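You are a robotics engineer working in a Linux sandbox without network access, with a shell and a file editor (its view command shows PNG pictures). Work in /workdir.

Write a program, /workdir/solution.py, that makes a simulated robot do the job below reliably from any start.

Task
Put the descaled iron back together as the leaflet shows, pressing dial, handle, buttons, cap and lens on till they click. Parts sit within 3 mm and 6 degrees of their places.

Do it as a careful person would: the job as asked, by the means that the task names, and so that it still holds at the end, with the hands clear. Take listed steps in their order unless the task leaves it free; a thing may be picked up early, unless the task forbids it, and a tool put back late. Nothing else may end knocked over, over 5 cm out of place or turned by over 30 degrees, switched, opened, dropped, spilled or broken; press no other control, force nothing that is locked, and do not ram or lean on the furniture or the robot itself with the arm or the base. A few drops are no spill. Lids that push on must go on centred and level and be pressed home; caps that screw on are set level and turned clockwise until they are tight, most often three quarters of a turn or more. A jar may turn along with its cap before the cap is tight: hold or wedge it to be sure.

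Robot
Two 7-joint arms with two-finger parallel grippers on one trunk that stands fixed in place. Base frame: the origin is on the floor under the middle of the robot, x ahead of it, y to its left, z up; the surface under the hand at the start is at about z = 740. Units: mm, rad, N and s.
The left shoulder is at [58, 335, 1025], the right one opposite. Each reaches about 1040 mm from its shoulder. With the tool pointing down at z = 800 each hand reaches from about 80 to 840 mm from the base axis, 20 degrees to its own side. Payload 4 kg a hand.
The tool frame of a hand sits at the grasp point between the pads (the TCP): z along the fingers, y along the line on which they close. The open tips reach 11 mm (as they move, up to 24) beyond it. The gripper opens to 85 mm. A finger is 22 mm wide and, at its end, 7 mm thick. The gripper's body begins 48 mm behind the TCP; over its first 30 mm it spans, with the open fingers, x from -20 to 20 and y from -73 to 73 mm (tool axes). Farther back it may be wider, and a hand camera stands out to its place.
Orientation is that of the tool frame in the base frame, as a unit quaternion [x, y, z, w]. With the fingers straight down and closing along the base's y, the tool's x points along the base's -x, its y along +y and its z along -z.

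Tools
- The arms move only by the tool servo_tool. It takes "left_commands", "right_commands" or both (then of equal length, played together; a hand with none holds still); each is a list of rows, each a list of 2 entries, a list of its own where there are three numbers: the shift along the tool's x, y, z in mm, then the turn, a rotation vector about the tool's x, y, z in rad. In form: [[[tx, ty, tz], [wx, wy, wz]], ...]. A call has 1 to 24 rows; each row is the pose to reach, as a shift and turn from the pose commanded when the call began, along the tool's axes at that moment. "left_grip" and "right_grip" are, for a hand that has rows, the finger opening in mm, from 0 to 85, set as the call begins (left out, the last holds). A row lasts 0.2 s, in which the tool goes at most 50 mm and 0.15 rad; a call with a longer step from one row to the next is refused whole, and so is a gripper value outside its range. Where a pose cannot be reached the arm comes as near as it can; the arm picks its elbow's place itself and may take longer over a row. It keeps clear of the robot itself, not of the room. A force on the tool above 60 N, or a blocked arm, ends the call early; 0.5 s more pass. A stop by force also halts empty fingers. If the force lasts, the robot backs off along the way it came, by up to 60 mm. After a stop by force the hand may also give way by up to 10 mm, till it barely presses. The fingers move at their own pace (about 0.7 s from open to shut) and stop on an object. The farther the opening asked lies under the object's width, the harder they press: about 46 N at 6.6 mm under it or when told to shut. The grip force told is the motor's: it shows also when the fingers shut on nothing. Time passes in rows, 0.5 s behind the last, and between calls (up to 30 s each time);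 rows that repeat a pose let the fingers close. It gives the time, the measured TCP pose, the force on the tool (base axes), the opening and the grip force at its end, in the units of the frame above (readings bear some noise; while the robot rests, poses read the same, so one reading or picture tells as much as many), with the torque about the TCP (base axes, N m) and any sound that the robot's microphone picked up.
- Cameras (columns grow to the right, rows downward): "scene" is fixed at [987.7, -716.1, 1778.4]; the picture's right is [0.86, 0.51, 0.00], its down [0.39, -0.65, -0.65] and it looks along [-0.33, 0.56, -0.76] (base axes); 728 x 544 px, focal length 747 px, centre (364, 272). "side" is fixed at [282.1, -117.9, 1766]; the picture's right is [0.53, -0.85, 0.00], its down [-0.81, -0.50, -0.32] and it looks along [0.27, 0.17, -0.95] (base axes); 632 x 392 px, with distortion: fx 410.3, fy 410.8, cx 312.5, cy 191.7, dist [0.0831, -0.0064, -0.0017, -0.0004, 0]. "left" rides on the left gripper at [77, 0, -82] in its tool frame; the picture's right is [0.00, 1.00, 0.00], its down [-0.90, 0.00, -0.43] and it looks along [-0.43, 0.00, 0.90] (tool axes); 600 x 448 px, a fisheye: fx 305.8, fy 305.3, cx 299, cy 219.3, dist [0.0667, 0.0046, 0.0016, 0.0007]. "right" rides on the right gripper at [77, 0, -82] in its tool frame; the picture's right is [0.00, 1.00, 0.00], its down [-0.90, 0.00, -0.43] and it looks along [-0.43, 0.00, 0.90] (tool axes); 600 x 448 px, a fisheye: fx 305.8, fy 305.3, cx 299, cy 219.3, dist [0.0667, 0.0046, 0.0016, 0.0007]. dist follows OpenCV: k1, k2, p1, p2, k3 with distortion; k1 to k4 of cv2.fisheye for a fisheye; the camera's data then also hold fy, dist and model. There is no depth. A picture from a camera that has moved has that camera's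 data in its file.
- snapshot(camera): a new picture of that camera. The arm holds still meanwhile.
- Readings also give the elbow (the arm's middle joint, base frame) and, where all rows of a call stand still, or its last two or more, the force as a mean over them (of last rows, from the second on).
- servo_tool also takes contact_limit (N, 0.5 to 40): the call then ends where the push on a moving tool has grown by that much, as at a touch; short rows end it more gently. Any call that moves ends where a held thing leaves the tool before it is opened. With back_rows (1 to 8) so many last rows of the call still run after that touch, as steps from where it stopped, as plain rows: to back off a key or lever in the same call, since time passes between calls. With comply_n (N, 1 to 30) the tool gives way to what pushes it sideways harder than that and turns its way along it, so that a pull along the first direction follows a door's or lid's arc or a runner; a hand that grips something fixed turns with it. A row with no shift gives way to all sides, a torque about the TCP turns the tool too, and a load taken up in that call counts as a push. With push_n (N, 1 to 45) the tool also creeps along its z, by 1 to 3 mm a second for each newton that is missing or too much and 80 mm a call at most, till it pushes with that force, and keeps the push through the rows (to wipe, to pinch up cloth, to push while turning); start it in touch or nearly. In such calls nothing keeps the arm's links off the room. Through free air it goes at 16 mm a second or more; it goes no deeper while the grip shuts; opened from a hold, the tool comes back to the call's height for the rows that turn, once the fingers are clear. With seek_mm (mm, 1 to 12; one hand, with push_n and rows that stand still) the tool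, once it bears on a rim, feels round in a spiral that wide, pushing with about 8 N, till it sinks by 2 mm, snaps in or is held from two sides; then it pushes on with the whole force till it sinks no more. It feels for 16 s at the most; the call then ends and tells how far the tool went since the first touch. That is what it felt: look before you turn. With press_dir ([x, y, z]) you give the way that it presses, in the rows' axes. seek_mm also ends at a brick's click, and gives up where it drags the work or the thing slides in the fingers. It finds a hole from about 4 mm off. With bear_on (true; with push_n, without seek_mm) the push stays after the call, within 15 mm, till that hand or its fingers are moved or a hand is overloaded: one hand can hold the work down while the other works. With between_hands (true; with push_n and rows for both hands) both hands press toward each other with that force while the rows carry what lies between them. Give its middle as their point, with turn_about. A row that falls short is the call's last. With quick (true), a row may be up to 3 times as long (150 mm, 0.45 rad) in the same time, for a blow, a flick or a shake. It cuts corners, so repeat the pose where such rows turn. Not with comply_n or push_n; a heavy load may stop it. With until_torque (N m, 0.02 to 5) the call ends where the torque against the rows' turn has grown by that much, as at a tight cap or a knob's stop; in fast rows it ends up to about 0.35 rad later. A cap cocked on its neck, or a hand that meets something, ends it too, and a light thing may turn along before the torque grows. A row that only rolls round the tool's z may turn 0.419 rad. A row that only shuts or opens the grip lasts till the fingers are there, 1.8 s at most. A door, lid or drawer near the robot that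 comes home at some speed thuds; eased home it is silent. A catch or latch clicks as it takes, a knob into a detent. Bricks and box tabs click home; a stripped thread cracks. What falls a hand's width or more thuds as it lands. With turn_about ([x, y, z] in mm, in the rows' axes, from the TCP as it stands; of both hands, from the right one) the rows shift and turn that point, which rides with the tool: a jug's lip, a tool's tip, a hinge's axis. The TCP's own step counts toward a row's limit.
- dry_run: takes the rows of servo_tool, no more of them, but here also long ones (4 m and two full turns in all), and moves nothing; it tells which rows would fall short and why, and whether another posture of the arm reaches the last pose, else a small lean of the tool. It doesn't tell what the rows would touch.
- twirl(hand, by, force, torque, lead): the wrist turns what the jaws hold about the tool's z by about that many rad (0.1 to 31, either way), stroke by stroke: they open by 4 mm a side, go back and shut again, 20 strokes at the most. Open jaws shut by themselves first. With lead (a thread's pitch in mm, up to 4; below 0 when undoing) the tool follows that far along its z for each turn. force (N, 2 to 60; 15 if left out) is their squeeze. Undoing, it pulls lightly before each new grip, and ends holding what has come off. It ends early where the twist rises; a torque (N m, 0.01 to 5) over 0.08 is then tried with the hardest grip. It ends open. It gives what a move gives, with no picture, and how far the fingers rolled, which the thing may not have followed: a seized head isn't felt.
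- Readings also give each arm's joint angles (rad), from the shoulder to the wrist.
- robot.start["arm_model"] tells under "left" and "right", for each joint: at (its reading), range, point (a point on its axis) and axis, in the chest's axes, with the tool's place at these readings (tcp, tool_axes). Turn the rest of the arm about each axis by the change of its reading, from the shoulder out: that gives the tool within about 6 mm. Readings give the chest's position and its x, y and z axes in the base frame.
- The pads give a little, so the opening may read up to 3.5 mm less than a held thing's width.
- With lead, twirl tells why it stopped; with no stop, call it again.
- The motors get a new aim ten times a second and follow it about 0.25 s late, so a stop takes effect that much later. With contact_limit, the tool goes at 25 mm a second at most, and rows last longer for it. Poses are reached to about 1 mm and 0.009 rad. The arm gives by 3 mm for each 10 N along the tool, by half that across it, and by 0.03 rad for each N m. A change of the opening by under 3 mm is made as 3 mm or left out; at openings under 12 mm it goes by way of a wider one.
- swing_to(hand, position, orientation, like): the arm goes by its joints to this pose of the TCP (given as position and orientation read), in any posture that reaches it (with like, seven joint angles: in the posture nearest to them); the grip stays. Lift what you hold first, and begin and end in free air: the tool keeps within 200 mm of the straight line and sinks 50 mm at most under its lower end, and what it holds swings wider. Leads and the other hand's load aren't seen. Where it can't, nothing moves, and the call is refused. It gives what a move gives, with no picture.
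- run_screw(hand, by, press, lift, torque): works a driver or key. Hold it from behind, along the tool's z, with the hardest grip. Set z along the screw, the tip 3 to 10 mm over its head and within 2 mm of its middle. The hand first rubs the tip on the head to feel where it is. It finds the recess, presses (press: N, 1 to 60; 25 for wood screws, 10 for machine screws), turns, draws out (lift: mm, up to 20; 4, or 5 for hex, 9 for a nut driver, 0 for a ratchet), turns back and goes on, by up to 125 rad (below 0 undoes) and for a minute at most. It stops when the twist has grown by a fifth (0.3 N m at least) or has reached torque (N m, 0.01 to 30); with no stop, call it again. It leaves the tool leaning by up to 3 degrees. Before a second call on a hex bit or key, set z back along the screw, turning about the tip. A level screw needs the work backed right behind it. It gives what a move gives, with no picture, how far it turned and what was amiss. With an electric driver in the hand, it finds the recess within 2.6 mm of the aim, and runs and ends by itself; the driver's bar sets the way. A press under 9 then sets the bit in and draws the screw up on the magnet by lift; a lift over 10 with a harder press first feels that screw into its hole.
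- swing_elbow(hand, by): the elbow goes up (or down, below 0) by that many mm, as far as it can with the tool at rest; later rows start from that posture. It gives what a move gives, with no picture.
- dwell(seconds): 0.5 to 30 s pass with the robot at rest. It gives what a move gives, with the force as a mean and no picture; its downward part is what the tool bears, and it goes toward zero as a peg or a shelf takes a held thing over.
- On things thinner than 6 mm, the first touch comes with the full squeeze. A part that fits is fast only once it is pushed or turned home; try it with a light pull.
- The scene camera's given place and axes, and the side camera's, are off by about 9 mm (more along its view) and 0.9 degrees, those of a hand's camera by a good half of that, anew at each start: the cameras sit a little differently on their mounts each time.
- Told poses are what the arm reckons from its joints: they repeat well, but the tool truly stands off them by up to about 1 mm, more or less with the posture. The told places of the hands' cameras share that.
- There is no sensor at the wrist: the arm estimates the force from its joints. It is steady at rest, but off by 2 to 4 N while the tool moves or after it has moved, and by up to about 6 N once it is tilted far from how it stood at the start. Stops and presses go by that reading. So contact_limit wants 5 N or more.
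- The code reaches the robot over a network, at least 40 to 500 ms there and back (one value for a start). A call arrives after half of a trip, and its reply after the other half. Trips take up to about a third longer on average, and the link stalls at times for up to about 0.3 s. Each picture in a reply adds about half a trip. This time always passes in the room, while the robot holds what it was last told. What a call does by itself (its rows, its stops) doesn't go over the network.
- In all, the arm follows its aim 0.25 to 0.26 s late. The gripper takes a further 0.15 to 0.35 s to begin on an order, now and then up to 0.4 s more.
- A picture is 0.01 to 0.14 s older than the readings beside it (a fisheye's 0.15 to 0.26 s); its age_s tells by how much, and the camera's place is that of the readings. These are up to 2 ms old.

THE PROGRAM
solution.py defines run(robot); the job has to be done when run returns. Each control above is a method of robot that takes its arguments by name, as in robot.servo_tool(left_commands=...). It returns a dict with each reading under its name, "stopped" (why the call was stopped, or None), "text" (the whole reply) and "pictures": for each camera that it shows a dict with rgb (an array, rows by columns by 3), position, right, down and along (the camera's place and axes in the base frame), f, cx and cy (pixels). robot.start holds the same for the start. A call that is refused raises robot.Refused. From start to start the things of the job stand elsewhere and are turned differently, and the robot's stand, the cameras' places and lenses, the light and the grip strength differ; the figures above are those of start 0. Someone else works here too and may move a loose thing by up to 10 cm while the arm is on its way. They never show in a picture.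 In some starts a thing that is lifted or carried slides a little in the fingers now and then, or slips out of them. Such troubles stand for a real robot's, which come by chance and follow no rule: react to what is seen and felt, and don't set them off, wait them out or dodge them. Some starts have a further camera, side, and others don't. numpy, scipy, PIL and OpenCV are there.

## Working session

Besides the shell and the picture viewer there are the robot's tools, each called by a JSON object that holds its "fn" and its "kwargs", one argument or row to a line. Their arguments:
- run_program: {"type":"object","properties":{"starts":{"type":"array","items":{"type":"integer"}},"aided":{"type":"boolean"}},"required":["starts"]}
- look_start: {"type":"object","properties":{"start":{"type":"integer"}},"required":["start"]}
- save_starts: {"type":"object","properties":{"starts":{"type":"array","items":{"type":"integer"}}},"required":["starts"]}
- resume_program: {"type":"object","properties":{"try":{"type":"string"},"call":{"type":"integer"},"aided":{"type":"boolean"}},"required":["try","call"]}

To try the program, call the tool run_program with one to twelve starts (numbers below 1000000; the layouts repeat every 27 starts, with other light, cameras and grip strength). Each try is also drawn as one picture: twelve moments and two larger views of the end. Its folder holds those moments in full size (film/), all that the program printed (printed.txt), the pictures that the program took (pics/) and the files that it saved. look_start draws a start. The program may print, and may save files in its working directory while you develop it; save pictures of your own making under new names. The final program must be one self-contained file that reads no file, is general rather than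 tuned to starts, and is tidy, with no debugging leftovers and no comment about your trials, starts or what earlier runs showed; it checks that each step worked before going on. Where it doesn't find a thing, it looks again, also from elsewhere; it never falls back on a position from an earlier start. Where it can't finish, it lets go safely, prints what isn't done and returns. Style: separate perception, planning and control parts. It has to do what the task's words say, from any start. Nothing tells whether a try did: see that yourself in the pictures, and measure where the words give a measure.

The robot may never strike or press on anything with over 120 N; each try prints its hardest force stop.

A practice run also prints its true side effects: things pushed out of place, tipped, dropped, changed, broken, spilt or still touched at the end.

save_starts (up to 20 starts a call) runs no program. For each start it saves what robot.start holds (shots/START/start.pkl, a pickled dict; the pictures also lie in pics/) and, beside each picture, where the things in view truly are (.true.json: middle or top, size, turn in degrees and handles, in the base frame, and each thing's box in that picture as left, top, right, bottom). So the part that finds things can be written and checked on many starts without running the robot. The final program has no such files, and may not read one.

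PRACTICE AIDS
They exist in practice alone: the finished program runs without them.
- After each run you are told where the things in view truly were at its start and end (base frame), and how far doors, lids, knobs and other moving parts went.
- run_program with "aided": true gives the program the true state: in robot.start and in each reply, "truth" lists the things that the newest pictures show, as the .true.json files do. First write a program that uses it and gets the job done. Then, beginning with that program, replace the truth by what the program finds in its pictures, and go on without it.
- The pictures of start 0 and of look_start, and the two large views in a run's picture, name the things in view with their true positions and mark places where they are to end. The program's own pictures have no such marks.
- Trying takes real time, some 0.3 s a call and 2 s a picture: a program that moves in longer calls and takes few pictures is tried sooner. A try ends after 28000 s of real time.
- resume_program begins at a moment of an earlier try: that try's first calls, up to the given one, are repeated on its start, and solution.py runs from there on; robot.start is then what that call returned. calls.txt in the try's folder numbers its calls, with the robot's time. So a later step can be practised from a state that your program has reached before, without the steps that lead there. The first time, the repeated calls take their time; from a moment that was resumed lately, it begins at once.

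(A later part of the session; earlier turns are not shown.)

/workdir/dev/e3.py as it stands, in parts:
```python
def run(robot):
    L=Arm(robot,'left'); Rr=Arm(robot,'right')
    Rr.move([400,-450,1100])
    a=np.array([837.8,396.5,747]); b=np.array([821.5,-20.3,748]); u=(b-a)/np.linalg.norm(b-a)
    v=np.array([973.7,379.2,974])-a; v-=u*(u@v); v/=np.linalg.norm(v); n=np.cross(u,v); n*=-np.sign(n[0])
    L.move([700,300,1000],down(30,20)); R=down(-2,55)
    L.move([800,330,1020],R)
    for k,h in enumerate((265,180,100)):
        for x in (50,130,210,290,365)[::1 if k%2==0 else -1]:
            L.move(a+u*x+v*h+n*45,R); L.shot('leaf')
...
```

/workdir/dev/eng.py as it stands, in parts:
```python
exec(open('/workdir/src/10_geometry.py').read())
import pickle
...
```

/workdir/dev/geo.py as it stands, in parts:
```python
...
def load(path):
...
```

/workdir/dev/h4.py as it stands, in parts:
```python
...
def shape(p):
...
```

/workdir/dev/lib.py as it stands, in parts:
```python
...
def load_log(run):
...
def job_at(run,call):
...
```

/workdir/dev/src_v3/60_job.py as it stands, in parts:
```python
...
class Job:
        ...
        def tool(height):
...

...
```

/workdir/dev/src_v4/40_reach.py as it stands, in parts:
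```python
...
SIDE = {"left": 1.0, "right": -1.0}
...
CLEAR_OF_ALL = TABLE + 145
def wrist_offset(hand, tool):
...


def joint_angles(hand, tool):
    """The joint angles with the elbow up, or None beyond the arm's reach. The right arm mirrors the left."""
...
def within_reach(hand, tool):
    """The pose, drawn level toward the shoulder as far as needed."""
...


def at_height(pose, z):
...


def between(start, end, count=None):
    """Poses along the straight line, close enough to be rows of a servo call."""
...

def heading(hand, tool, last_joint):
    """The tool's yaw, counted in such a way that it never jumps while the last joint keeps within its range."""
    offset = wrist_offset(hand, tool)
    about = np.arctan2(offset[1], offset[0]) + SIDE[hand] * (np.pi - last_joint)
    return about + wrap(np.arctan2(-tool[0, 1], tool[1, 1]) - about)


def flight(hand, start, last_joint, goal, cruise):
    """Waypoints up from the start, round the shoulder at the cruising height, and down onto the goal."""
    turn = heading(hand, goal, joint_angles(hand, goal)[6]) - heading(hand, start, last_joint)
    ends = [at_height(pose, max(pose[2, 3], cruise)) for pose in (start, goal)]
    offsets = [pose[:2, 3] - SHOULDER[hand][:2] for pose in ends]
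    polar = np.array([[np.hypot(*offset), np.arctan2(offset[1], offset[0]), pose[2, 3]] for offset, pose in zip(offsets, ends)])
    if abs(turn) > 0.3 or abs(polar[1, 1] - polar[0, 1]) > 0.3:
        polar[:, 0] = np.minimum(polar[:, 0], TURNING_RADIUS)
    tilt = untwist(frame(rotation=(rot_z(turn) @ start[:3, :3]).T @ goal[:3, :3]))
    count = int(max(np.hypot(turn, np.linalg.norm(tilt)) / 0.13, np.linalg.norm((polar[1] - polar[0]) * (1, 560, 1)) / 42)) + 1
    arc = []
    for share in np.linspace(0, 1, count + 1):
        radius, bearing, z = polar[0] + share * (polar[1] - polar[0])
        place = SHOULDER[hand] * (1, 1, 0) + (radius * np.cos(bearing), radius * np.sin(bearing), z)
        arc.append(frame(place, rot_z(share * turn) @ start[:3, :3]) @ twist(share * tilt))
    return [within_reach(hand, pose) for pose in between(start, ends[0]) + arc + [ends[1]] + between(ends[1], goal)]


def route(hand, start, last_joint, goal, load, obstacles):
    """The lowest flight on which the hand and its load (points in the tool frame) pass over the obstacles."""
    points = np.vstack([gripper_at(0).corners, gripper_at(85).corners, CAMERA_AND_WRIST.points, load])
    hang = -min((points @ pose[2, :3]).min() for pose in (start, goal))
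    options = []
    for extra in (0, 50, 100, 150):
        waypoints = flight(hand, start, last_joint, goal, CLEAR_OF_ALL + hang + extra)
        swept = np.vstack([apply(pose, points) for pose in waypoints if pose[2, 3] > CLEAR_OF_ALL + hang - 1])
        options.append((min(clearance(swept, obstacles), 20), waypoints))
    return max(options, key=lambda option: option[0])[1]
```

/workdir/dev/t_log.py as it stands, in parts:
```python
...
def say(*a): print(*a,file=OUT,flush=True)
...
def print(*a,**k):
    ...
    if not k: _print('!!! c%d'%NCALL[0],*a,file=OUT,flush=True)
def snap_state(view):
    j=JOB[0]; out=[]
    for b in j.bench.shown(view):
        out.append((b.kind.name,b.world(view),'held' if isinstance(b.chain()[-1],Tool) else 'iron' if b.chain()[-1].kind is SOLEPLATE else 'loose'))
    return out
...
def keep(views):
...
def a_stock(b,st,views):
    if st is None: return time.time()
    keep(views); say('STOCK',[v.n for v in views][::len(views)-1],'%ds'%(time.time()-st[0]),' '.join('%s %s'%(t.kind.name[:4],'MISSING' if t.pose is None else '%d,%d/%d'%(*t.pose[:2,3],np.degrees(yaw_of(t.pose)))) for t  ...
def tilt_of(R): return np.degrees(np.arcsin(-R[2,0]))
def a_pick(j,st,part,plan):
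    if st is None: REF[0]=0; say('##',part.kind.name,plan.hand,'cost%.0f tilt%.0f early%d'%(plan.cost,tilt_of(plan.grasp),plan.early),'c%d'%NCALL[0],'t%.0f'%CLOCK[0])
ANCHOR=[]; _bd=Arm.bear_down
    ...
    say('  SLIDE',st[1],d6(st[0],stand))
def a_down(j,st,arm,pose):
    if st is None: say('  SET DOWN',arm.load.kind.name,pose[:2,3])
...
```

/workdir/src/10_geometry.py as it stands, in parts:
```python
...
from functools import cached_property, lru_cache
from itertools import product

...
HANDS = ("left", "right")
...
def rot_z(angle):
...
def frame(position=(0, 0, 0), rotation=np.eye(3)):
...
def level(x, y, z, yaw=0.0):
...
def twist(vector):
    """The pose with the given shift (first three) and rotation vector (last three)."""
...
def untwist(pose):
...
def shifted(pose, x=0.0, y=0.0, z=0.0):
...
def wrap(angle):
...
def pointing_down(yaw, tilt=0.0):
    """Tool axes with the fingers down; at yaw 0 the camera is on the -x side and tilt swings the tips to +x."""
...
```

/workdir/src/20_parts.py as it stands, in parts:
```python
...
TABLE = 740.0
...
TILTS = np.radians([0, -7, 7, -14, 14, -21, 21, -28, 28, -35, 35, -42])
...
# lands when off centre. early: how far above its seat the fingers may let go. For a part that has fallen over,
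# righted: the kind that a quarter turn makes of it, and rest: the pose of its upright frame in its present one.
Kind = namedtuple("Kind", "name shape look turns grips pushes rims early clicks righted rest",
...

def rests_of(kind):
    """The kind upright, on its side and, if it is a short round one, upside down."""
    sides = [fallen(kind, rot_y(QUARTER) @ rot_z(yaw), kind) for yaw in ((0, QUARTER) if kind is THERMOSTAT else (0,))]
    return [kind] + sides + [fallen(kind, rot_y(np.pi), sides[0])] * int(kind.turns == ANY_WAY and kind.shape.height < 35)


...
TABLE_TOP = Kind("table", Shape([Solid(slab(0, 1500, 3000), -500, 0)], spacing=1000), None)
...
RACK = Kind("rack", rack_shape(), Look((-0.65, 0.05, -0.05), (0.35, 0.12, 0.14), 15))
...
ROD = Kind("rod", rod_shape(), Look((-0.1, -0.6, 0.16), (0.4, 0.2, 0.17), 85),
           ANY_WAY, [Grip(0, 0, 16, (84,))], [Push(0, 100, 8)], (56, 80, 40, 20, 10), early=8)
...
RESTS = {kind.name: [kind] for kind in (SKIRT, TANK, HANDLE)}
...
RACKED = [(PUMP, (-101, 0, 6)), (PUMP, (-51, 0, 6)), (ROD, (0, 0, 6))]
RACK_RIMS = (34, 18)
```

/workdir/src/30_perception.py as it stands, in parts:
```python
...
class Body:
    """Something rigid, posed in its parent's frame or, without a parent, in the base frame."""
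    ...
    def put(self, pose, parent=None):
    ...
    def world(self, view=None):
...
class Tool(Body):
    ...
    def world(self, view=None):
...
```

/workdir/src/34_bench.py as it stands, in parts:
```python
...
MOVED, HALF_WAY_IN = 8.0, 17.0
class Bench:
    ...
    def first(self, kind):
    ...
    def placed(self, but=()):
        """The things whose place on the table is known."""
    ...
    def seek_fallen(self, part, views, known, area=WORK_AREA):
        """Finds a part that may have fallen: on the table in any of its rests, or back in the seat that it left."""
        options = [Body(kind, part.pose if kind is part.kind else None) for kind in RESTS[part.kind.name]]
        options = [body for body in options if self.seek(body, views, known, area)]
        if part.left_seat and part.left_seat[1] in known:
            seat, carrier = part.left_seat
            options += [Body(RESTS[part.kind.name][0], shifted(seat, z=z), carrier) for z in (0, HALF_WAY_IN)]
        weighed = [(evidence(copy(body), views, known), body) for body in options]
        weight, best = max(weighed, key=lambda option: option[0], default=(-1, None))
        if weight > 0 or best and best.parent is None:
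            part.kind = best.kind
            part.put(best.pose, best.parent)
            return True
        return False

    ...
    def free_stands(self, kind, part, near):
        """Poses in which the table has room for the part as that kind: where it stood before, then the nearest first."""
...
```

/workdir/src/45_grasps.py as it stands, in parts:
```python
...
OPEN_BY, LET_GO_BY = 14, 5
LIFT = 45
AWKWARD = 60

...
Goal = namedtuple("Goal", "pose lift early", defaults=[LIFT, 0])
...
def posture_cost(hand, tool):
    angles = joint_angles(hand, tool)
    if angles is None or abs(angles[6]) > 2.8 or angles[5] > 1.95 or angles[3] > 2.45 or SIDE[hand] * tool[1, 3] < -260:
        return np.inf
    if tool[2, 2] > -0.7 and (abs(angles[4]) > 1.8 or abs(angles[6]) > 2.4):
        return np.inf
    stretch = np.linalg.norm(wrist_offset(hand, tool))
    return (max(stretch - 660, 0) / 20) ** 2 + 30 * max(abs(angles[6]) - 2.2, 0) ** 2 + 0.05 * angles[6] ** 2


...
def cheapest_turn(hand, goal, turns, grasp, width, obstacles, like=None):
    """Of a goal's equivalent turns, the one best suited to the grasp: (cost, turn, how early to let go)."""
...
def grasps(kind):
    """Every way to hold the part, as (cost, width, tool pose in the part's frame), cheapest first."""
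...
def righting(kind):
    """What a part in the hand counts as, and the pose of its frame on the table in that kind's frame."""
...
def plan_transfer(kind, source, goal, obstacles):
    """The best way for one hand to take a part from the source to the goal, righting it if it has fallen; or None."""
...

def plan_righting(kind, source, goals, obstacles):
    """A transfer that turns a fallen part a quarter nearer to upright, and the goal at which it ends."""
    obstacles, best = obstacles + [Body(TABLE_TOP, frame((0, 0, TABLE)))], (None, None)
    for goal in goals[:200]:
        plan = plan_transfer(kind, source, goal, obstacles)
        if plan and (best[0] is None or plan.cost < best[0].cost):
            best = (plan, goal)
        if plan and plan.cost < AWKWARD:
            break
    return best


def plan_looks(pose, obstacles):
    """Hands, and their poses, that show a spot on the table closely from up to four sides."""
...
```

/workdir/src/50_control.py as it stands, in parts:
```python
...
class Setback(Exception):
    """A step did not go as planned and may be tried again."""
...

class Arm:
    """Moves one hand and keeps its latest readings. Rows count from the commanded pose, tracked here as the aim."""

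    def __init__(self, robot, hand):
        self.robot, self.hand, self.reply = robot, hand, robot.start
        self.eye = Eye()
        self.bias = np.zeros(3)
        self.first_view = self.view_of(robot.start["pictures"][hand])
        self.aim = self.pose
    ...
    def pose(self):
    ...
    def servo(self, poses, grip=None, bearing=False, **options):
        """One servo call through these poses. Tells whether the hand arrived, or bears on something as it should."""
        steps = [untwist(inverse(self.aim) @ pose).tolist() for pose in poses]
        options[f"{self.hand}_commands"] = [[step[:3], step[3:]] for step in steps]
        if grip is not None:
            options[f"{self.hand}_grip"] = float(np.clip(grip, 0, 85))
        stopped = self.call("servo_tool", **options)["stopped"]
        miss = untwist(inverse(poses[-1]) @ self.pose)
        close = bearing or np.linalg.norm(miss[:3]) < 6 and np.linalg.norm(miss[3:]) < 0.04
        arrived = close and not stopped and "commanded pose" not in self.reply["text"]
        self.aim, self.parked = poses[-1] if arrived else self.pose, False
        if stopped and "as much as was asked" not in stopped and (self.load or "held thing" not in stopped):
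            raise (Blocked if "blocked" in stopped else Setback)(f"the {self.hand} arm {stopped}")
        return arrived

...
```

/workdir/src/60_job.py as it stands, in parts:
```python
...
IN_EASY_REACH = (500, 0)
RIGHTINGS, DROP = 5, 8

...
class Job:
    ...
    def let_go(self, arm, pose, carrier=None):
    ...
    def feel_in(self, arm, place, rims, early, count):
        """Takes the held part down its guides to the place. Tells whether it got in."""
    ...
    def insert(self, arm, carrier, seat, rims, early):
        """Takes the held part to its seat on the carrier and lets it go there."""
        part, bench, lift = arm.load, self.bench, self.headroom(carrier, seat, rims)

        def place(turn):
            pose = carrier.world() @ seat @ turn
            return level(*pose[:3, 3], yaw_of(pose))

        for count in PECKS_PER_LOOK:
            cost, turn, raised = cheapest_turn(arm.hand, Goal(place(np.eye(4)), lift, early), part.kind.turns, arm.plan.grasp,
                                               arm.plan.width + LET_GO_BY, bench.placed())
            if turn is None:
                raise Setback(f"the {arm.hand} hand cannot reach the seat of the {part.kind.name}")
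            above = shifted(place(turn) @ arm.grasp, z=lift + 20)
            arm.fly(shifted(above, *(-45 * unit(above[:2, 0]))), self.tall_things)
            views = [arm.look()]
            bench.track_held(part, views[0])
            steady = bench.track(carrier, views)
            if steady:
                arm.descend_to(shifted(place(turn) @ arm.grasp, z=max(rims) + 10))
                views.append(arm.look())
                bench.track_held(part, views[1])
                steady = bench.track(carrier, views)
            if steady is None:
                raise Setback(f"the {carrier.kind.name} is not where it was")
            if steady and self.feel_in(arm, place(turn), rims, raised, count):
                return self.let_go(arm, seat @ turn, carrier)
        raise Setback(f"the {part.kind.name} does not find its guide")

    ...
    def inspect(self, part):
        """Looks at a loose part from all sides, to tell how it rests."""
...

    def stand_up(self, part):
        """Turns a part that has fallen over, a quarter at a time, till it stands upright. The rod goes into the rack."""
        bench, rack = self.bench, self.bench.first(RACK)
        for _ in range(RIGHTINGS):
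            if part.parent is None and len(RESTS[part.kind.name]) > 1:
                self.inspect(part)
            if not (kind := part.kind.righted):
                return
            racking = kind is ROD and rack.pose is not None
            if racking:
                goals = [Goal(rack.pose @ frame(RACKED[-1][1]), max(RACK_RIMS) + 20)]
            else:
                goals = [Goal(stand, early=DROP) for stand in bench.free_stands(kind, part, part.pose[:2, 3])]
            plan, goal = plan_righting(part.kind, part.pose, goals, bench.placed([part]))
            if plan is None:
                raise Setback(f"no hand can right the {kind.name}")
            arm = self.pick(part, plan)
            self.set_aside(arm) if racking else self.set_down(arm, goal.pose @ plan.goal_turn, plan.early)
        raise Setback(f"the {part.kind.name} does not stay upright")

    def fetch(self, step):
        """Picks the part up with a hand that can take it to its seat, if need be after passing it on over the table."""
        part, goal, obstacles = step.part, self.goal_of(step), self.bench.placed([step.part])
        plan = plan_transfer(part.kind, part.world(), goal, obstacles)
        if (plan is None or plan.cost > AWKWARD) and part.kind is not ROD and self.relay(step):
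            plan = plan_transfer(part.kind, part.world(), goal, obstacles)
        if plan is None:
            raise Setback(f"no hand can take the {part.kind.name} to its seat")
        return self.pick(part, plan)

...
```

```bash
cd /workdir; echo ------; cat dev/r1.py; echo ------; cat dev/x/e3.py; echo -----; cat dev/d4.py; echo ----; cat dev/lib.py
```

```text
------
exec(open('/workdir/dev/lib.py').read())
j=job_at('027_start5',min(pickle.load(open('/workdir/runs/027_start5/ckpt.pkl','rb')))); b=j.bench; rng=np.random.default_rng(int(sys.argv[1]))
for name,rests in RESTS.items():
    for kind in rests[1:]:
        part=b.first(rests[0]); keep=(part.kind,part.pose,part.parent); out=[]
        for k in range(5):
            part.kind=kind; part.put(None); S=b.free_stands(kind,part,(500,0)); part.put(S[rng.integers(len(S))]@level(0,0,0,rng.uniform(-.4,.4))); t0=time.time()
            nxt=kind.righted
            goals=[Goal(b.first(RACK).pose@frame(RACKED[-1][1]),54)] if nxt is ROD else [Goal(s,early=DROP) for s in b.free_stands(nxt,part,part.pose[:2,3])]
            plan,goal=plan_righting(kind,part.pose,goals,b.placed([part])); n=len(plan_looks(part.pose,b.placed()))
            if plan is None: out.append('(%d,%d) NONE %ds L%d'%(*part.pose[:2,3],time.time()-t0,n)); continue
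            A=shifted(part.pose@plan.source_turn@plan.grasp,z=45); B=shifted(goal.pose@plan.goal_turn@righting(kind)[1]@plan.grasp,z=25)
            W=route(plan.hand,A,joint_angles(plan.hand,A)[6],B,np.zeros((0,3)),j.tall_things); Q=np.array([joint_angles(plan.hand,w) for w in W])
            out.append('(%d,%d) c%.0f t%.0f e%d %ds L%d jump%.1f q7 %.1f'%(*part.pose[:2,3],plan.cost,np.degrees(np.arcsin(-A[2,0])),plan.early,time.time()-t0,n,abs(np.diff(Q,axis=0)).max(),abs(Q[:,6]).max()))
        part.kind=keep[0]; part.put(*keep[1:]); print(name,'%.0f'%kind.shape.height,' | '.join(out),flush=True)
------
def assemble(j):
    step=next(s for s in j.steps if s.kind is HANDLE); part=step.part; step.clicks_before=j.clicks
    for F in (22,28,34,40,46):
        for push in (Push(-4,24,11),Push(25,24,6),Push(-42,24,11),Push(-42,24,11,slant=-.2),Push(-55,24,11),Push(-55,24,11,slant=-.2),Push(-69,29.5,3),Push(-69,29.5,3,slant=-.2)):
            plan=plan_push(part.kind,part.world(),push,j.bench.placed([part]),j.last_hand,j.arms[j.last_hand].aim)
            if plan is None: say('no plan',push); continue
            arm,grasp=j.use(plan[0]),plan[1]; goal=part.world()@grasp; hover=shifted(goal,z=16)
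            if np.linalg.norm(untwist(inverse(arm.aim)@hover)[3:])>.4: arm.fly(shifted(hover,z=30),j.tall_things)
            if arm.width>3: arm.rise(20); arm.set_grip(0)
            arm.descend_to(hover); say('--',F,push.x,push.slant,'tilt%.0f'%tilt_of(goal))
            arm.feel_down(goal,9); arm.bear_down(goal,(F-8,F,F),lambda g:j.has_clicked(step),push.slant*part.world()[:3,0]); arm.rise(22)
            if j.has_clicked(step): print('CLICK',F,push); return
        j.confirm(part,[arm.look()])
Job.assemble=assemble; Job.withdraw=lambda j:None
-----
exec(open('/workdir/dev/lib.py').read())
cal=pickle.load(open('/workdir/dev/cal.pkl','rb'))
for s in map(int,sys.argv[1:]):
    t0=time.time(); eyes,V,B=survey_data(s); b=Bench(list(eyes.values())); b.take_stock(V); out=[]
    for t in b.things:
        if t.kind is LEAFLET: out.append('leaf %s'%(None if t.pose is None else (t.pose[:2,3].round().tolist(),round(np.degrees(yaw_of(t.pose)))),)); continue
        if t.chain()[-1].pose is None: out.append(t.kind.name+' MISSING'); continue
        T=min([x for x in B if x.kind is t.kind],key=lambda x:np.linalg.norm((x.pose-t.world())[:2,3])); d=np.linalg.norm((T.pose-t.world())[:2,3])
        a=0 if t.kind.turns==ANY_WAY else abs(np.degrees(wrap((yaw_of(T.pose)-yaw_of(t.world()))*t.kind.turns)/t.kind.turns))
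        if d>2.2 or a>2: out.append('%s %.1f mm %.0f deg'%(t.kind.name,d,a))
    print(s,'%ds'%(time.time()-t0),'dM %.1f'%max(np.linalg.norm((eyes[h].pose-cal[s][0][h])[:3,3]) for h in HANDS),out,flush=True)
----
import glob,pickle,sys,time
for _f in sorted(glob.glob('/workdir/src/*.py')): exec(compile(open(_f).read() ,_f,'exec'))
np.set_printoptions(suppress=True,linewidth=170,precision=2)
KN={'soleplate':SOLEPLATE,'rack':RACK,'thermostat':THERMOSTAT,'seal':SEAL,'skirt':SKIRT,'tank':TANK,'rest':HEEL,'dial':DIAL,'pump':PUMP,'handle':HANDLE,'button':BUTTON,'rod':ROD,'lens':LENS,'cap':CAP}
def truth_bodies(T):
    out=[]
    for t in T:
        k=KN.get(t['name'].split()[-1])
        if k is None: continue
        if any(b.kind is k and np.linalg.norm(b.pose[:2,3]-t['centre'][:2])<8 for b in out): continue
        out.append(Body(k,level(*t['centre'][:2],t['foot_top_z'][0],np.radians(t['yaw']))@frame((76*(k is RACK),0,0))))
    return out
def survey_data(s):
    L,T=pickle.load(open(glob.glob(f'/workdir/runs/00[89]_start{s}/log.pkl')[0],'rb'))
    eyes={h:Eye() for h in HANDS}
    return eyes,[View(eyes[h],p,w) for h,p,w in L],truth_bodies(T)
def tile(ims,out,n=3):
    ims=list(ims)
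    while len(ims)%n: ims.append(ims[0]*0)
    cv2.imwrite(out,np.vstack([np.hstack(ims[i:i+n]) for i in range(0,len(ims),n)]))
def draw(v,bodies,others=(),size=None,crop=None):
    O=outlines([v],bodies,{*others,*bodies}); im=(v.rgb[:,:,::-1]*255).astype('u1')
    uv=np.vstack([o.pixels for o in O]) if O else np.zeros((0,2))
    if size is None: A=np.array([[1.,0,0],[0,1,0]]); sz=(600,448)
    else:
        u=uv if crop is None else v.project(apply(v.pose_of(crop),crop.kind.shape.corners))
        if not len(u): return np.zeros((size,size,3),'u1')
        lo,hi=u.min(0),u.max(0); c=(lo+hi)/2; s=size/((hi-lo).max()*1.15+(30 if crop else 0)); A=np.array([[s,0,size/2-s*c[0]],[0,s,size/2-s*c[1]]]); sz=(size,size)
    im=cv2.warpAffine(im,A,sz,flags=cv2.INTER_CUBIC)
    for u in uv@A[:,:2].T+A[:,2]: cv2.circle(im,tuple((u*16).round().astype(int)),10,(255,0,255),-1,cv2.LINE_AA,4)
    return im
NAMES={k.name:k for k in [*KN.values(),LEAFLET]}
def load_log(run):
    return pickle.load(open(glob.glob(f'/workdir/runs/{run}/log.pkl')[0],'rb'))
def log_view(L,n):
    l=L[n]; e=Eye(); m=[x for x in L if x['hand']==l['hand'] and 'mount' in x][-1]; e.pose=m['mount']; v=View(e,l['picture'],l['width'])
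    B=[Body(NAMES[k],p) for k,p,w in l.get('state',[]) if p is not None]
    for b,w in zip(B,[w for k,p,w in l.get('state',[]) if p is not None]): b.where=w
    return v,B
class FakeArm:
    def __init__(s): s.eye=Eye(); s.clicks=0; s.load=None
def job_at(run,call):
    c=pickle.load(open(f'/workdir/runs/{run}/ckpt.pkl','rb'))[call]
    j=Job.__new__(Job); j.arms={h:FakeArm() for h in HANDS}; j.bench=Bench([a.eye for a in j.arms.values()])
    j.steps=[Step(k,j.bench.first(c_),frame(s)) for k,c_,s in STEPS]
    T=j.bench.things; ob=lambda i:None if i is None else T[i]
    for t,(pose,seat,par,frm) in zip(T,c['things']): t.pose,t.seat,t.parent,t.stand=pose,seat,ob(par),frm
    for a,(m,tint,bias,parked) in zip(j.arms.values(),c['eyes']): a.eye.pose,a.eye.table_tint=m,tint
    j.bench.table,j.first_stand,j.last_hand=c['table'],c['first_stand'],c['last_hand']
    for s,(seat,part,ins,done,ck) in zip(j.steps,c['steps']): s.seat,s.part,s.inserted,s.done=seat,ob(part),ins,done
    return j
```

```bash
cd /workdir; ls dev dev/x runs | head -150; cat dev/s3.py; cat dev/q9.py
```

```text
dev:
60_job_v2.py
ba0.py
base.py
c1.py
c2.py
cal.pkl
cal3.pkl
col.py
col2.py
d1.py
d10.py
d2.py
d3.py
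d4.py
d5.py
d6.py
d7.py
d8.py
d9.py
e1.py
e2.py
e3.py
e4.py
e5.py
eng.py
f1.py
f2.py
f3.py
f4.py
f5.py
fit.pkl
fitm.py
geo.py
h1.py
h2.py
h3.py
h4.py
hd.py
hd2.py
hd3.py
he13.pkl
leaf.py
lib.py
o1.py
o2.py
o3.py
p1.py
p2.py
p3.py
p4.py
p5.py
q1.py
q2.py
q3.py
q4.py
q5.py
q6.py
q7.py
q8.py
q9.py
r1.py
resume.py
s1.py
s2.py
s3.py
sc.py
sheet.py
src_v2
src_v3
src_v3b
src_v4
t_aided.py
t_log.py
t_survey.py
t_x.py
x

dev/x:
e1.py
e2.py
e3.py
head.py
state.py

runs:
002_start1
003_start1
004_start1
005_start1
006_start13
007_start13
008_start0
008_start2
009_start1
009_start10
009_start11
009_start12
009_start13
009_start3
009_start4
009_start5
009_start6
009_start7
009_start8
009_start9
010_start13
011_start13
012_start0
012_start1
012_start13
012_start2
013_start0
014_start0
015_start0
016_start0
016_start2
016_start3
017_start0
018_start1
018_start13
018_start2
018_start3
018_start5
018_start6
019_start3
020_start3
021_start3
022_start3
023_start3
024_start1
024_start10
024_start11
024_start12
024_start13
024_start2
024_start4
024_start5
024_start6
024_start7
024_start8
024_start9
025_start6
026_start6
027_start1
027_start4
027_start5
027_start7
027_start8
027_start9
exec(open('/workdir/dev/lib.py').read())
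import os
SZ=int(os.environ.get('SZ',300)); ims=[]; LL={}
for a in sys.argv[1:]:
    name,run,ns=a.split(':'); L=LL.setdefault(run,None) or load_log(run); LL[run]=L
    for n in map(int,ns.split(',')):
        v,B=log_view(L,n); b=min([x for x in B if x.kind.name.startswith(name)],key=lambda x:np.linalg.norm(v.pose_of(x)[:3,3]))
        im=draw(v,[b] if os.environ.get('O') else [],B,SZ,b); cv2.putText(im,'%s %d'%(name,n),(3,14),0,.5,(0,0,255)); ims.append(im)
tile(ims,'/workdir/v/a.png',int(os.environ.get('NC',5)))
exec(open('/workdir/dev/lib.py').read())
L=load_log(sys.argv[1]); a,b=map(int,sys.argv[2:4]); names=sys.argv[4:]
for n,l in enumerate(L):
    if a<=l['call']<=b and l['truth']:
        print(n,'c%d'%l['call'],l['hand'][0],[ (t['name'].split()[-1],[int(x) for x in t['centre']],t['foot_top_z'],t.get('yaw'),{k:v for k,v in t.items() if k not in ('name','centre','foot_top_z','yaw','size','box','boxes','top')}) for t in l['truth'] if t['name'].split()[-1] in names])
```

```bash
cd /workdir; python3 - <<'E'
import re
def sub(f,a,b):
    s=open(f).read(); assert s.count(a)==1,(f,a,s.count(a)); open(f,'w').write(s.replace(a,b))
sub('src/10_geometry.py','from itertools import product','from itertools import islice, product')
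sub('src/40_reach.py','''def heading(hand, tool, last_joint):
    """The tool's yaw, counted in such a way that it never jumps while the last joint keeps within its range."""
    offset = wrist_offset(hand, tool)
    about = np.arctan2(offset[1], offset[0]) + SIDE[hand] * (np.pi - last_joint)
    return about + wrap(np.arctan2(-tool[0, 1], tool[1, 1]) - about)
''','''def tool_yaw(tool):
    return np.arctan2(-tool[0, 1], tool[1, 1])


def is_flat(tool):
    """Whether the fingers point nearer to level than to straight down."""
    return tool[2, 2] > -0.7


def hanging(tool):
    """The pose, with a flat tool swung straight down: turned while flat, the wrist might have to flip."""
    return frame(tool[:3, 3], pointing_down(tool_yaw(tool))) if is_flat(tool) else tool


def heading(hand, tool, last_joint):
    """The tool's yaw, counted in such a way that it never jumps while the last joint keeps within its range."""
    offset = wrist_offset(hand, tool)
    about = np.arctan2(offset[1], offset[0]) + SIDE[hand] * (np.pi - last_joint)
    return about + wrap(tool_yaw(tool) - about)
''')
sub('src/40_reach.py','''    ends = [at_height(pose, max(pose[2, 3], cruise)) for pose in (start, goal)]
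    offsets''','''    tops = [at_height(pose, max(pose[2, 3], cruise)) for pose in (start, goal)]
    ends = [hanging(pose) for pose in tops]
    offsets''')
sub('src/40_reach.py','''    tilt = untwist(frame(rotation=(rot_z(turn) @ start[:3, :3]).T @ goal[:3, :3]))''','''    tilt = untwist(frame(rotation=(rot_z(turn) @ ends[0][:3, :3]).T @ ends[1][:3, :3]))''')
sub('src/40_reach.py','''rot_z(share * turn) @ start[:3, :3]) @ twist(share * tilt))
    return [within_reach(hand, pose) for pose in between(start, ends[0]) + arc + [ends[1]] + between(ends[1], goal)]''','''rot_z(share * turn) @ ends[0][:3, :3]) @ twist(share * tilt))
    up, down = between(start, tops[0]) + between(tops[0], ends[0]), between(ends[1], tops[1]) + between(tops[1], goal)
    return [within_reach(hand, pose) for pose in up + arc + [ends[1]] + down]''')
sub('src/40_reach.py','for pose in (start, goal))\n    options','for pose in (start, goal, hanging(start), hanging(goal)))\n    options')
sub('src/45_grasps.py','''    if tool[2, 2] > -0.7 and (abs(angles[4]) > 1.8 or abs(angles[6]) > 2.4):
        return np.inf
''','''    if is_flat(tool):
        aloft = within_reach(hand, at_height(hanging(tool), CLEAR_OF_ALL + 50))
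        last_joint = joint_angles(hand, aloft)[6] if posture_cost(hand, aloft) < np.inf else np.inf
        if abs(angles[4]) > 1.7 or angles[5] < 0.6 or abs(angles[6] - last_joint) > 2:
            return np.inf
''')
sub('src/45_grasps.py','''    for goal in goals[:200]:
        plan = plan_transfer(kind, source, goal, obstacles)''','''    for goal in islice(goals, 200 * can_take(kind, source, obstacles)):
        plan = plan_transfer(kind, source, goal, obstacles)''')
sub('src/45_grasps.py','''def plan_righting(kind, source, goals, obstacles):
    """A transfer that turns a fallen part a quarter nearer to upright, and the goal at which it ends."""
    obstacles, best = obstacles + [Body(TABLE_TOP, frame((0, 0, TABLE)))], (None, None)
''','''def can_take(kind, source, obstacles, limit=np.inf):
    return any(cheapest_turn(hand, Goal(source), kind.turns, grasp, min(width + OPEN_BY, 85), obstacles)[0] < limit
               for (_, width, grasp), hand in product(grasps(kind), HANDS))


def plan_righting(kind, source, goals, obstacles):
    """A transfer that brings a fallen part a step nearer to upright, and the goal at which it ends."""
    best = (None, None)
''')
sub('src/20_parts.py','''def rests_of(kind):''','''def misplaced(kind):
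    """The fallen kind where no hand can turn it: its first step is to be laid, as it is, somewhere else."""
    return kind._replace(righted=kind, grips=[grip._replace(tilts=TILTS) for grip in kind.grips])


def rests_of(kind):''')
sub('src/20_parts.py','# righted: the kind that a quarter turn makes of it, and rest','# righted: the kind that the next step makes of it, and rest')
s=open('src/60_job.py').read()
a=s.index('    def stand_up(self, part):'); b=s.index('    def fetch(self, step):')
s=s[:a]+'''    def right(self, part):
        """Gives a fallen part a quarter turn toward upright, or lays it where that can be done. The rod goes into the rack."""
        bench, rack, kind = self.bench, self.bench.first(RACK), part.kind
        obstacles = bench.placed([part]) + [Body(TABLE_TOP, frame((0, 0, TABLE)))]
        if kind.righted is ROD and rack.pose is not None:
            goals = [Goal(rack.pose @ frame(RACKED[-1][1]), max(RACK_RIMS) + 20)]
        else:
            goals = [Goal(stand, early=DROP) for stand in bench.free_stands(kind.righted, part, part.pose[:2, 3])]
        plan, goal = plan_righting(kind, part.pose, goals, obstacles)
        if plan is None:
            stands = bench.free_stands(kind, part, IN_EASY_REACH)
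            part.kind, goals = misplaced(kind), (Goal(stand) for stand in stands if can_take(kind, stand, obstacles, EASY))
            plan, goal = plan_righting(part.kind, part.pose, goals, obstacles)
        if plan is None:
            raise Setback(f"no hand can right the {kind.name}")
        arm = self.pick(part, plan)
        self.set_aside(arm) if part.kind is ROD else self.set_down(arm, goal.pose @ plan.goal_turn, plan.early)

    def stand_up(self, part):
        """Makes sure that a part which may have fallen over stands upright."""
        for _ in range(RIGHTINGS):
            if part.parent is None and len(RESTS[part.kind.name]) > 1:
                self.inspect(part)
            if not part.kind.righted:
                return
            self.right(part)
        raise Setback(f"the {part.kind.name} does not stay upright")

'''+s[b:]
open('src/60_job.py','w').write(s)
sub('src/45_grasps.py','AWKWARD = 60','EASY, AWKWARD = 10, 60')
sub('src/60_job.py','RIGHTINGS, DROP = 5, 8','RIGHTINGS, DROP = 6, 8')
sub('src/34_bench.py','''            seat, carrier = part.left_seat
            options += [Body(RESTS[part.kind.name][0], shifted(seat, z=z), carrier) for z in (0, HALF_WAY_IN)]
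''','''            seat, carrier = part.left_seat
            if not any(thing.parent is carrier and np.allclose(thing.seat[:2, 3], seat[:2, 3]) for thing in known):
                options += [Body(RESTS[part.kind.name][0], shifted(seat, z=z), carrier) for z in (0, HALF_WAY_IN)]
''')
sub('dev/t_log.py','def a_down(j,st,arm,pose):','def a_down(j,st,arm,pose,early=0):')
sub('dev/t_log.py','out.append((b.kind.name,b.world(view)','out.append((kind_id(b.kind),b.world(view)')
sub('dev/t_log.py','def snap_state(view):','''def kind_id(k):
    i=[n for n,r in enumerate(RESTS.get(k.name,())) if r.shape is k.shape]
    return k.name+('#%d'%i[0] if i and i[0] else '')
def snap_state(view):''')
sub('dev/t_log.py',"'%s %s'%(t.kind.name[:4],","'%s %s'%(t.kind.name[:4]+kind_id(t.kind)[len(t.kind.name):],")
sub('dev/t_log.py',"say('##',part.kind.name,","say('##',kind_id(part.kind),")
sub('dev/lib.py',"def load_log(run):","NAMES.update({'%s#%d'%(n,i):k for n,r in RESTS.items() for i,k in enumerate(r)})\ndef load_log(run):")
E
cat > dev/r1.py <<'E'
exec(open('/workdir/dev/lib.py').read())
run=sys.argv[2] if len(sys.argv)>2 else '027_start5'
j=job_at(run,min(pickle.load(open(f'/workdir/runs/{run}/ckpt.pkl','rb')))); b=j.bench; rng=np.random.default_rng(int(sys.argv[1]))
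class Done(Exception): pass
def jump(hand,A,B):
    W=route(hand,A,joint_angles(hand,A)[6],B,np.zeros((0,3)),j.tall_things); Q=np.array([joint_angles(hand,w) for w in W]); return abs(np.diff(Q,axis=0)).max(),abs(Q[:,6]).max()
def pick(part,plan):
    j.plan=plan; j.A=shifted(part.pose@plan.source_turn@plan.grasp,z=45); j.mis=part.kind.righted.shape is part.kind.shape; part.kind,j.ch=righting(part.kind); return None
def set_down(arm,pose,early=0): j.B=shifted(pose@j.ch@j.plan.grasp,z=25); j.pose=pose
def set_aside(arm): set_down(arm,shifted(b.first(RACK).pose,z=60)@j.plan.goal_turn)
j.pick,j.set_down,j.set_aside=pick,set_down,set_aside
for name,rests in RESTS.items():
    for kind in rests[1:]:
        part=b.first(rests[0]); keep=(part.kind,part.pose,part.parent); out=[]
        for k in range(4):
            part.kind=kind; part.put(None); S=b.free_stands(kind,part,(500,0)); part.put(S[rng.integers(len(S))]@level(0,0,0,rng.uniform(-.4,.4))); t0=time.time(); o='(%d,%d) L%d'%(*part.pose[:2,3],len(plan_looks(part.pose,b.placed())))
            for n in range(3):
                try: j.right(part)
                except Setback: o+=' NONE'; break
                h=j.plan.hand; park=frame((450,520*SIDE[h],TABLE+250),pointing_down(np.pi*SIDE[h])); J=np.max([jump(h,park,j.A),jump(h,j.A,j.B),jump(h,j.B,park)],0)
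                o+=' %sc%.0f t%.0f j%.1f q%.1f'%('M'*j.mis,j.plan.cost,np.degrees(np.arcsin(-j.A[2,0])),*J); part.put(j.pose)
                if not j.mis: break
            out.append(o+' %ds'%(time.time()-t0))
        part.kind=keep[0]; part.put(*keep[1:]); print(name,'%.0f'%kind.shape.height,' | '.join(out),flush=True)
E
(timeout 500 python3 dev/r1.py 1 > v/r1a.txt 2>&1 &) ; timeout 500 python3 dev/r1.py 2 027_start8 > v/r1b.txt 2>&1; sleep 20; cat v/r1a.txt v/r1b.txt
```

```text
thermostat 36 (680,-190) L4 Mc0 t-0 j0.5 q0.7 c16 t25 j0.5 q2.3 6s | (740,-130) L3 c11 t35 j1.1 q2.0 0s | (740,-250) L4 Mc1 t-7 j0.8 q1.2 c16 t25 j0.5 q2.3 4s | (740,-310) L4 Mc5 t-0 j0.8 q0.6 c16 t25 j0.5 q2.3 0s
thermostat 26 (680,110) L4 Mc1 t-0 j0.7 q0.6 c31 t30 j0.5 q2.7 2s | (770,-220) L4 c9 t25 j1.1 q2.4 0s | (590,20) L4 c11 t35 j0.5 q2.5 0s | (530,50) L4 c17 t35 j0.2 q2.7 0s
seal 16 (560,-340) L4 c10 t25 j0.2 q2.5 0s | (710,80) L4 c7 t30 j1.1 q2.2 0s | (620,20) L4 Mc15 t-0 j0.6 q1.0 c14 t25 j0.6 q2.4 4s | (620,-220) L4 c9 t30 j0.2 q2.5 0s
seal 30 (650,-340) L4 c22 t25 j0.3 q2.4 0s | (620,110) L4 c20 t35 j0.4 q2.4 1s | (500,80) L4 c25 t35 j0.5 q2.2 4s | (680,110) L4 c19 t35 j1.1 q2.3 0s
heel rest 38 (710,-250) L4 c2 t35 j0.7 q2.1 0s | (740,-280) L4 Mc1 t-7 j0.9 q1.8 c3 t35 j0.4 q2.5 4s | (770,-250) L1 Mc6 t-14 j1.1 q2.0 c3 t35 j0.4 q2.5 3s | (710,110) L4 c10 t25 j1.0 q2.2 0s
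dial 52 (740,-100) L4 Mc1 t-14 j0.9 q0.9 c18 t25 j0.5 q2.4 1s | (680,-220) L4 c27 t25 j0.5 q2.4 0s | (740,110) L4 c12 t30 j0.9 q2.3 0s | (770,-220) L4 Mc3 t-14 j1.0 q1.3 c18 t25 j0.5 q2.4 4s
dial 15 (710,-160) L3 c5 t30 j1.3 q2.5 1s | (530,50) L4 c14 t35 j0.4 q2.6 2s | (740,-70) L3 c4 t30 j1.1 q2.1 0s | (560,20) L4 c6 t35 j0.4 q2.5 2s
pump 13 (650,80) L4 Mc17 t-0 j0.7 q1.0 c14 t25 j0.6 q2.3 4s | (770,-130) L4 c16 t35 j1.6 q2.1 0s | (650,-250) L4 c9 t30 j0.3 q2.3 0s | (740,-130) L4 c8 t25 j1.1 q2.3 0s
button 18 (560,50) L4 c25 t25 j0.4 q2.4 0s | (620,50) L4 c20 t30 j0.5 q2.3 0s | (710,-250) L4 c20 t30 j0.7 q2.3 0s | (680,-280) L4 Mc14 t-0 j0.5 q0.6 c25 t25 j0.6 q2.4 3s
button 14 (680,-160) L4 c29 t35 j1.2 q2.1 1s | (470,-160) L4 c40 t25 j0.7 q2.7 1s | (740,-190) L4 c26 t35 j1.5 q2.5 0s | (620,-340) L4 c34 t35 j0.4 q2.4 1s
rod 16 (710,-220) L3 c11 t25 j0.4 q2.5 0s | (680,110) L4 c7 t25 j0.6 q2.2 0s | (680,80) L4 c8 t30 j0.3 q2.8 0s | (740,-220) L3 Mc18 t-14 j1.0 q1.5 c7 t25 j0.4 q2.2 0s
lens 16 (740,-100) L4 c20 t30 j1.1 q2.3 0s | (650,80) L4 c20 t30 j1.1 q2.3 0s | (770,-310) L3 Mc20 t-14 j1.1 q1.6 c26 t25 j0.6 q2.4 2s | (740,-310) L4 Mc17 t-0 j0.9 q1.6 c26 t25 j0.6 q2.4 2s
lens 13 (710,110) L4 c21 t35 j1.1 q2.3 0s | (530,-370) L4 c25 t35 j0.8 q2.6 2s | (530,-370) L4 c25 t35 j1.2 q2.6 2s | (530,-40) L4 c23 t35 j0.4 q2.3 6s
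cap 21 (800,-250) L4 c21 t35 j1.1 q2.6 0s | (560,-340) L4 c20 t30 j1.0 q2.5 0s | (680,110) L4 Mc9 t-7 j0.6 q0.7 c23 t25 j0.6 q2.4 2s | (500,-190) L4 Mc12 t7 j0.2 q2.5 c23 t25 j0.6 q2.4 6s
cap 16 (620,-340) L3 c17 t25 j0.3 q2.4 5s | (740,-250) L4 c16 t35 j0.9 q2.4 2s | (470,-250) L4 c16 t30 j1.1 q2.3 0s | (620,80) L4 c17 t35 j0.4 q2.4 1s
thermostat 36 (770,200) L4 NONE 1s | (560,-190) L4 c11 t30 j0.2 q2.5 0s | (710,-130) L4 Mc1 t-7 j0.8 q1.8 c18 t35 j0.8 q2.5 5s | (560,-100) L4 c19 t35 j0.4 q2.6 0s
thermostat 26 (650,-370) L3 c20 t25 j0.5 q2.4 0s | (560,-160) L4 c14 t30 j0.2 q2.4 0s | (560,-160) L4 Mc1 t-0 j0.3 q1.1 c19 t30 j0.6 q2.4 5s | (500,-280) L3 c18 t35 j0.4 q2.7 0s
seal 16 (740,200) L3 Mc18 t-7 j1.0 q2.4 c9 t30 j0.2 q2.4 4s | (530,-250) L4 NONE 0s | (560,-160) L4 Mc15 t-0 j0.1 q0.9 c9 t30 j0.2 q2.4 4s | (530,290) L4 c12 t25 j0.2 q2.6 0s
seal 30 (710,-130) L4 c18 t35 j1.1 q2.1 0s | (530,-250) L4 c54 t35 j1.1 q2.2 2s | (770,-100) L4 c22 t35 j1.4 q2.2 1s | (650,230) L4 c23 t35 j1.2 q2.3 0s
heel rest 38 (620,350) L4 c8 t25 j0.5 q2.4 0s | (680,-130) L3 c5 t35 j1.1 q2.2 0s | (740,140) L4 Mc2 t-14 j0.9 q1.1 c8 t35 j0.2 q2.6 3s | (590,290) L4 c2 t30 j0.2 q2.5 0s
dial 52 (650,-340) L4 c13 t30 j0.4 q2.3 0s | (650,-100) L4 c25 t35 j0.4 q2.6 0s | (560,260) L4 c31 t25 j0.2 q2.5 0s | (500,-340) L4 c19 t30 j0.2 q2.7 0s
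dial 15 (740,140) L4 c7 t35 j1.2 q2.6 0s | (740,110) L4 c5 t35 j1.1 q2.6 0s | (590,-160) L4 c4 t30 j1.1 q2.4 5s | (560,-250) L4 c4 t35 j1.1 q2.1 1s
pump 13 (530,-100) L4 c9 t30 j0.6 q2.3 0s | (770,-190) L4 NONE 0s | (620,260) L4 c9 t30 j0.2 q2.3 0s | (650,-160) L4 Mc17 t-0 j0.5 q1.3 c10 t30 j0.1 q2.4 7s
button 18 (680,-100) L4 Mc15 t-7 j0.6 q1.0 c22 t25 j0.3 q2.5 5s | (590,80) L4 c25 t30 j0.5 q2.6 0s | (770,-100) L4 Mc30 t-35 j1.3 q2.2 c22 t25 j0.3 q2.5 3s | (710,170) L4 c42 t25 j0.8 q2.3 0s
button 14 (710,170) L4 c37 t35 j1.3 q2.2 0s | (740,80) L4 c20 t30 j1.1 q2.1 3s | (590,80) L4 c20 t35 j0.3 q2.4 1s | (770,-190) L1 c23 t35 j1.0 q2.3 4s
rod 16 (620,-340) L4 c12 t30 j0.2 q2.6 0s | (560,-160) L4 c15 t30 j0.3 q2.6 0s | (650,80) L4 c11 t35 j2.3 q3.0 0s | (620,80) L4 c7 t25 j0.5 q2.2 0s
lens 16 (530,-250) L4 c36 t25 j1.1 q2.1 0s | (560,-100) L4 c93 t-55 j1.6 q2.4 22s | (680,230) L4 Mc15 t-0 j0.5 q2.2 c22 t25 j0.3 q2.5 3s | (410,-280) L4 c31 t35 j0.2 q2.8 0s
lens 13 (530,-340) L4 c28 t35 j0.3 q2.6 3s | (650,290) L4 c31 t35 j0.6 q2.3 1s | (620,-130) L4 c24 t35 j1.1 q2.4 5s | (770,50) L4 c22 t30 j1.1 q2.4 9s
cap 21 (500,-130) L4 Mc22 t-14 j0.2 q2.3 c19 t35 j0.2 q2.4 1s | (500,-310) L4 c23 t25 j0.5 q2.7 0s | (500,-340) L3 c23 t25 j0.2 q2.7 0s | (650,-160) L4 Mc10 t-7 j0.4 q1.8 c19 t35 j0.2 q2.4 4s
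cap 16 (560,-100) L4 c22 t35 j0.2 q2.6 2s | (500,50) L4 c25 t35 j1.3 q2.7 2s | (740,170) L4 c21 t35 j1.4 q2.4 0s | (440,-340) L4 c24 t35 j0.3 q2.7 3s
```

```bash
cd /workdir; python3 - <<'E'
def sub(f,a,b):
    s=open(f).read(); assert s.count(a)==1,(f,a,s.count(a)); open(f,'w').write(s.replace(a,b))
sub('src/50_control.py','''class Arm:''','''class Lost(Setback):
    """The held part left the fingers."""


class Arm:''')
sub('src/50_control.py','''            raise (Blocked if "blocked" in stopped else Setback)(f"the {self.hand} arm {stopped}")''',
'''            trouble = Lost if "held thing" in stopped else Blocked if "blocked" in stopped else Setback
            raise trouble(f"the {self.hand} arm {stopped}")''')
sub('src/60_job.py','''            if steady and self.feel_in(arm, place(turn), rims, raised, count):
                return self.let_go(arm, seat @ turn, carrier)
''','''            with suppress(Lost):
                if not steady or not self.feel_in(arm, place(turn), rims, raised, count):
                    continue
            return self.let_go(arm, seat @ turn, carrier)
''')
sub('src/60_job.py','''"""Takes the held part to its seat on the carrier and lets it go there."""''','''"""Takes the held part to its seat on the carrier and lets it go there, unless it drops in by itself."""''')
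E
grep -h "held thing" runs/02*/log.txt | cut -c1-260 | head; ls shots; python3 - <<'E'
import pickle
for s in range(14):
    try:
        d=pickle.load(open(f'/workdir/shots/{s}/start.pkl','rb')); print(s,d['left_position'])
    except Exception as e: print(s,e)
E
```

```text
    c174 l w62.0 miss [0.2 0.  0.1] z2.6 F [ 0 -1 -2] d [-0.2 -0.5] r [ 2 -1  1]  stopped in row 3 (left hand): the held thing left the tool; the commanded pose is now the measured one
!!! c174 Setback: the left arm stopped in row 3 (left hand): the held thing left the tool; the commanded pose is now the measured one.
    c225 l w0.3 miss [189.3 143.1   0.5] z145.8 F [-2 -1 -1]  stopped in row 4 (left hand): the held thing left the tool; the commanded pose is now the measured one
!!! c225 Setback: the left arm stopped in row 4 (left hand): the held thing left the tool; the commanded pose is now the measured one.
    c39 l 7.0 w0.0 miss [ 1.4  0.5 37.5] z28.5 F [0 2 1]  stopped in row 4 (left hand): the held thing left the tool; the commanded pose is now the measured one
<run_path>.Setback: the left arm stopped in row 4 (left hand): the held thing left the tool; the commanded pose is now the measured one
!!! c39 <run_path>.Setback: the left arm stopped in row 4 (left hand): the held thing left the tool; the commanded pose is now the measured one
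    c606 r w0.0 miss [0.1 0.1 1.1] z46.1 F [ 3  0 -2]  stopped in row 2 (right hand): the held thing left the tool; the commanded pose is now the measured one
!!! c606 Setback: the right arm stopped in row 2 (right hand): the held thing left the tool; the commanded pose is now the measured one.
    c138 l w57.1 miss [-0.  -0.7  0.3] z0.4 F [0 0 4] d [ 0.3 -0.2] r [0 0 2]  stopped in row 3 (left hand): the held thing left the tool; the commanded pose is now the measured one
0
1
10
11
12
13
2
3
4
5
6
7
8
9
0 [504.4, 202.0, 1006.6]
1 [490.2, 234.9, 1060.6]
2 [484.7, 397.6, 1060.1]
3 [484.9, 245.3, 1032.3]
4 [487.8, 239.0, 1027.3]
5 [445.1, 118.3, 1086.0]
6 [513.1, 179.1, 1029.2]
7 [494.8, 224.7, 1048.5]
8 [449.4, 96.6, 1067.0]
9 [481.9, 250.3, 997.8]
10 [419.3, 188.0, 1079.2]
11 [519.5, 160.1, 1012.4]
12 [494.6, 224.8, 1019.5]
13 [495.2, 222.8, 1057.1]
```

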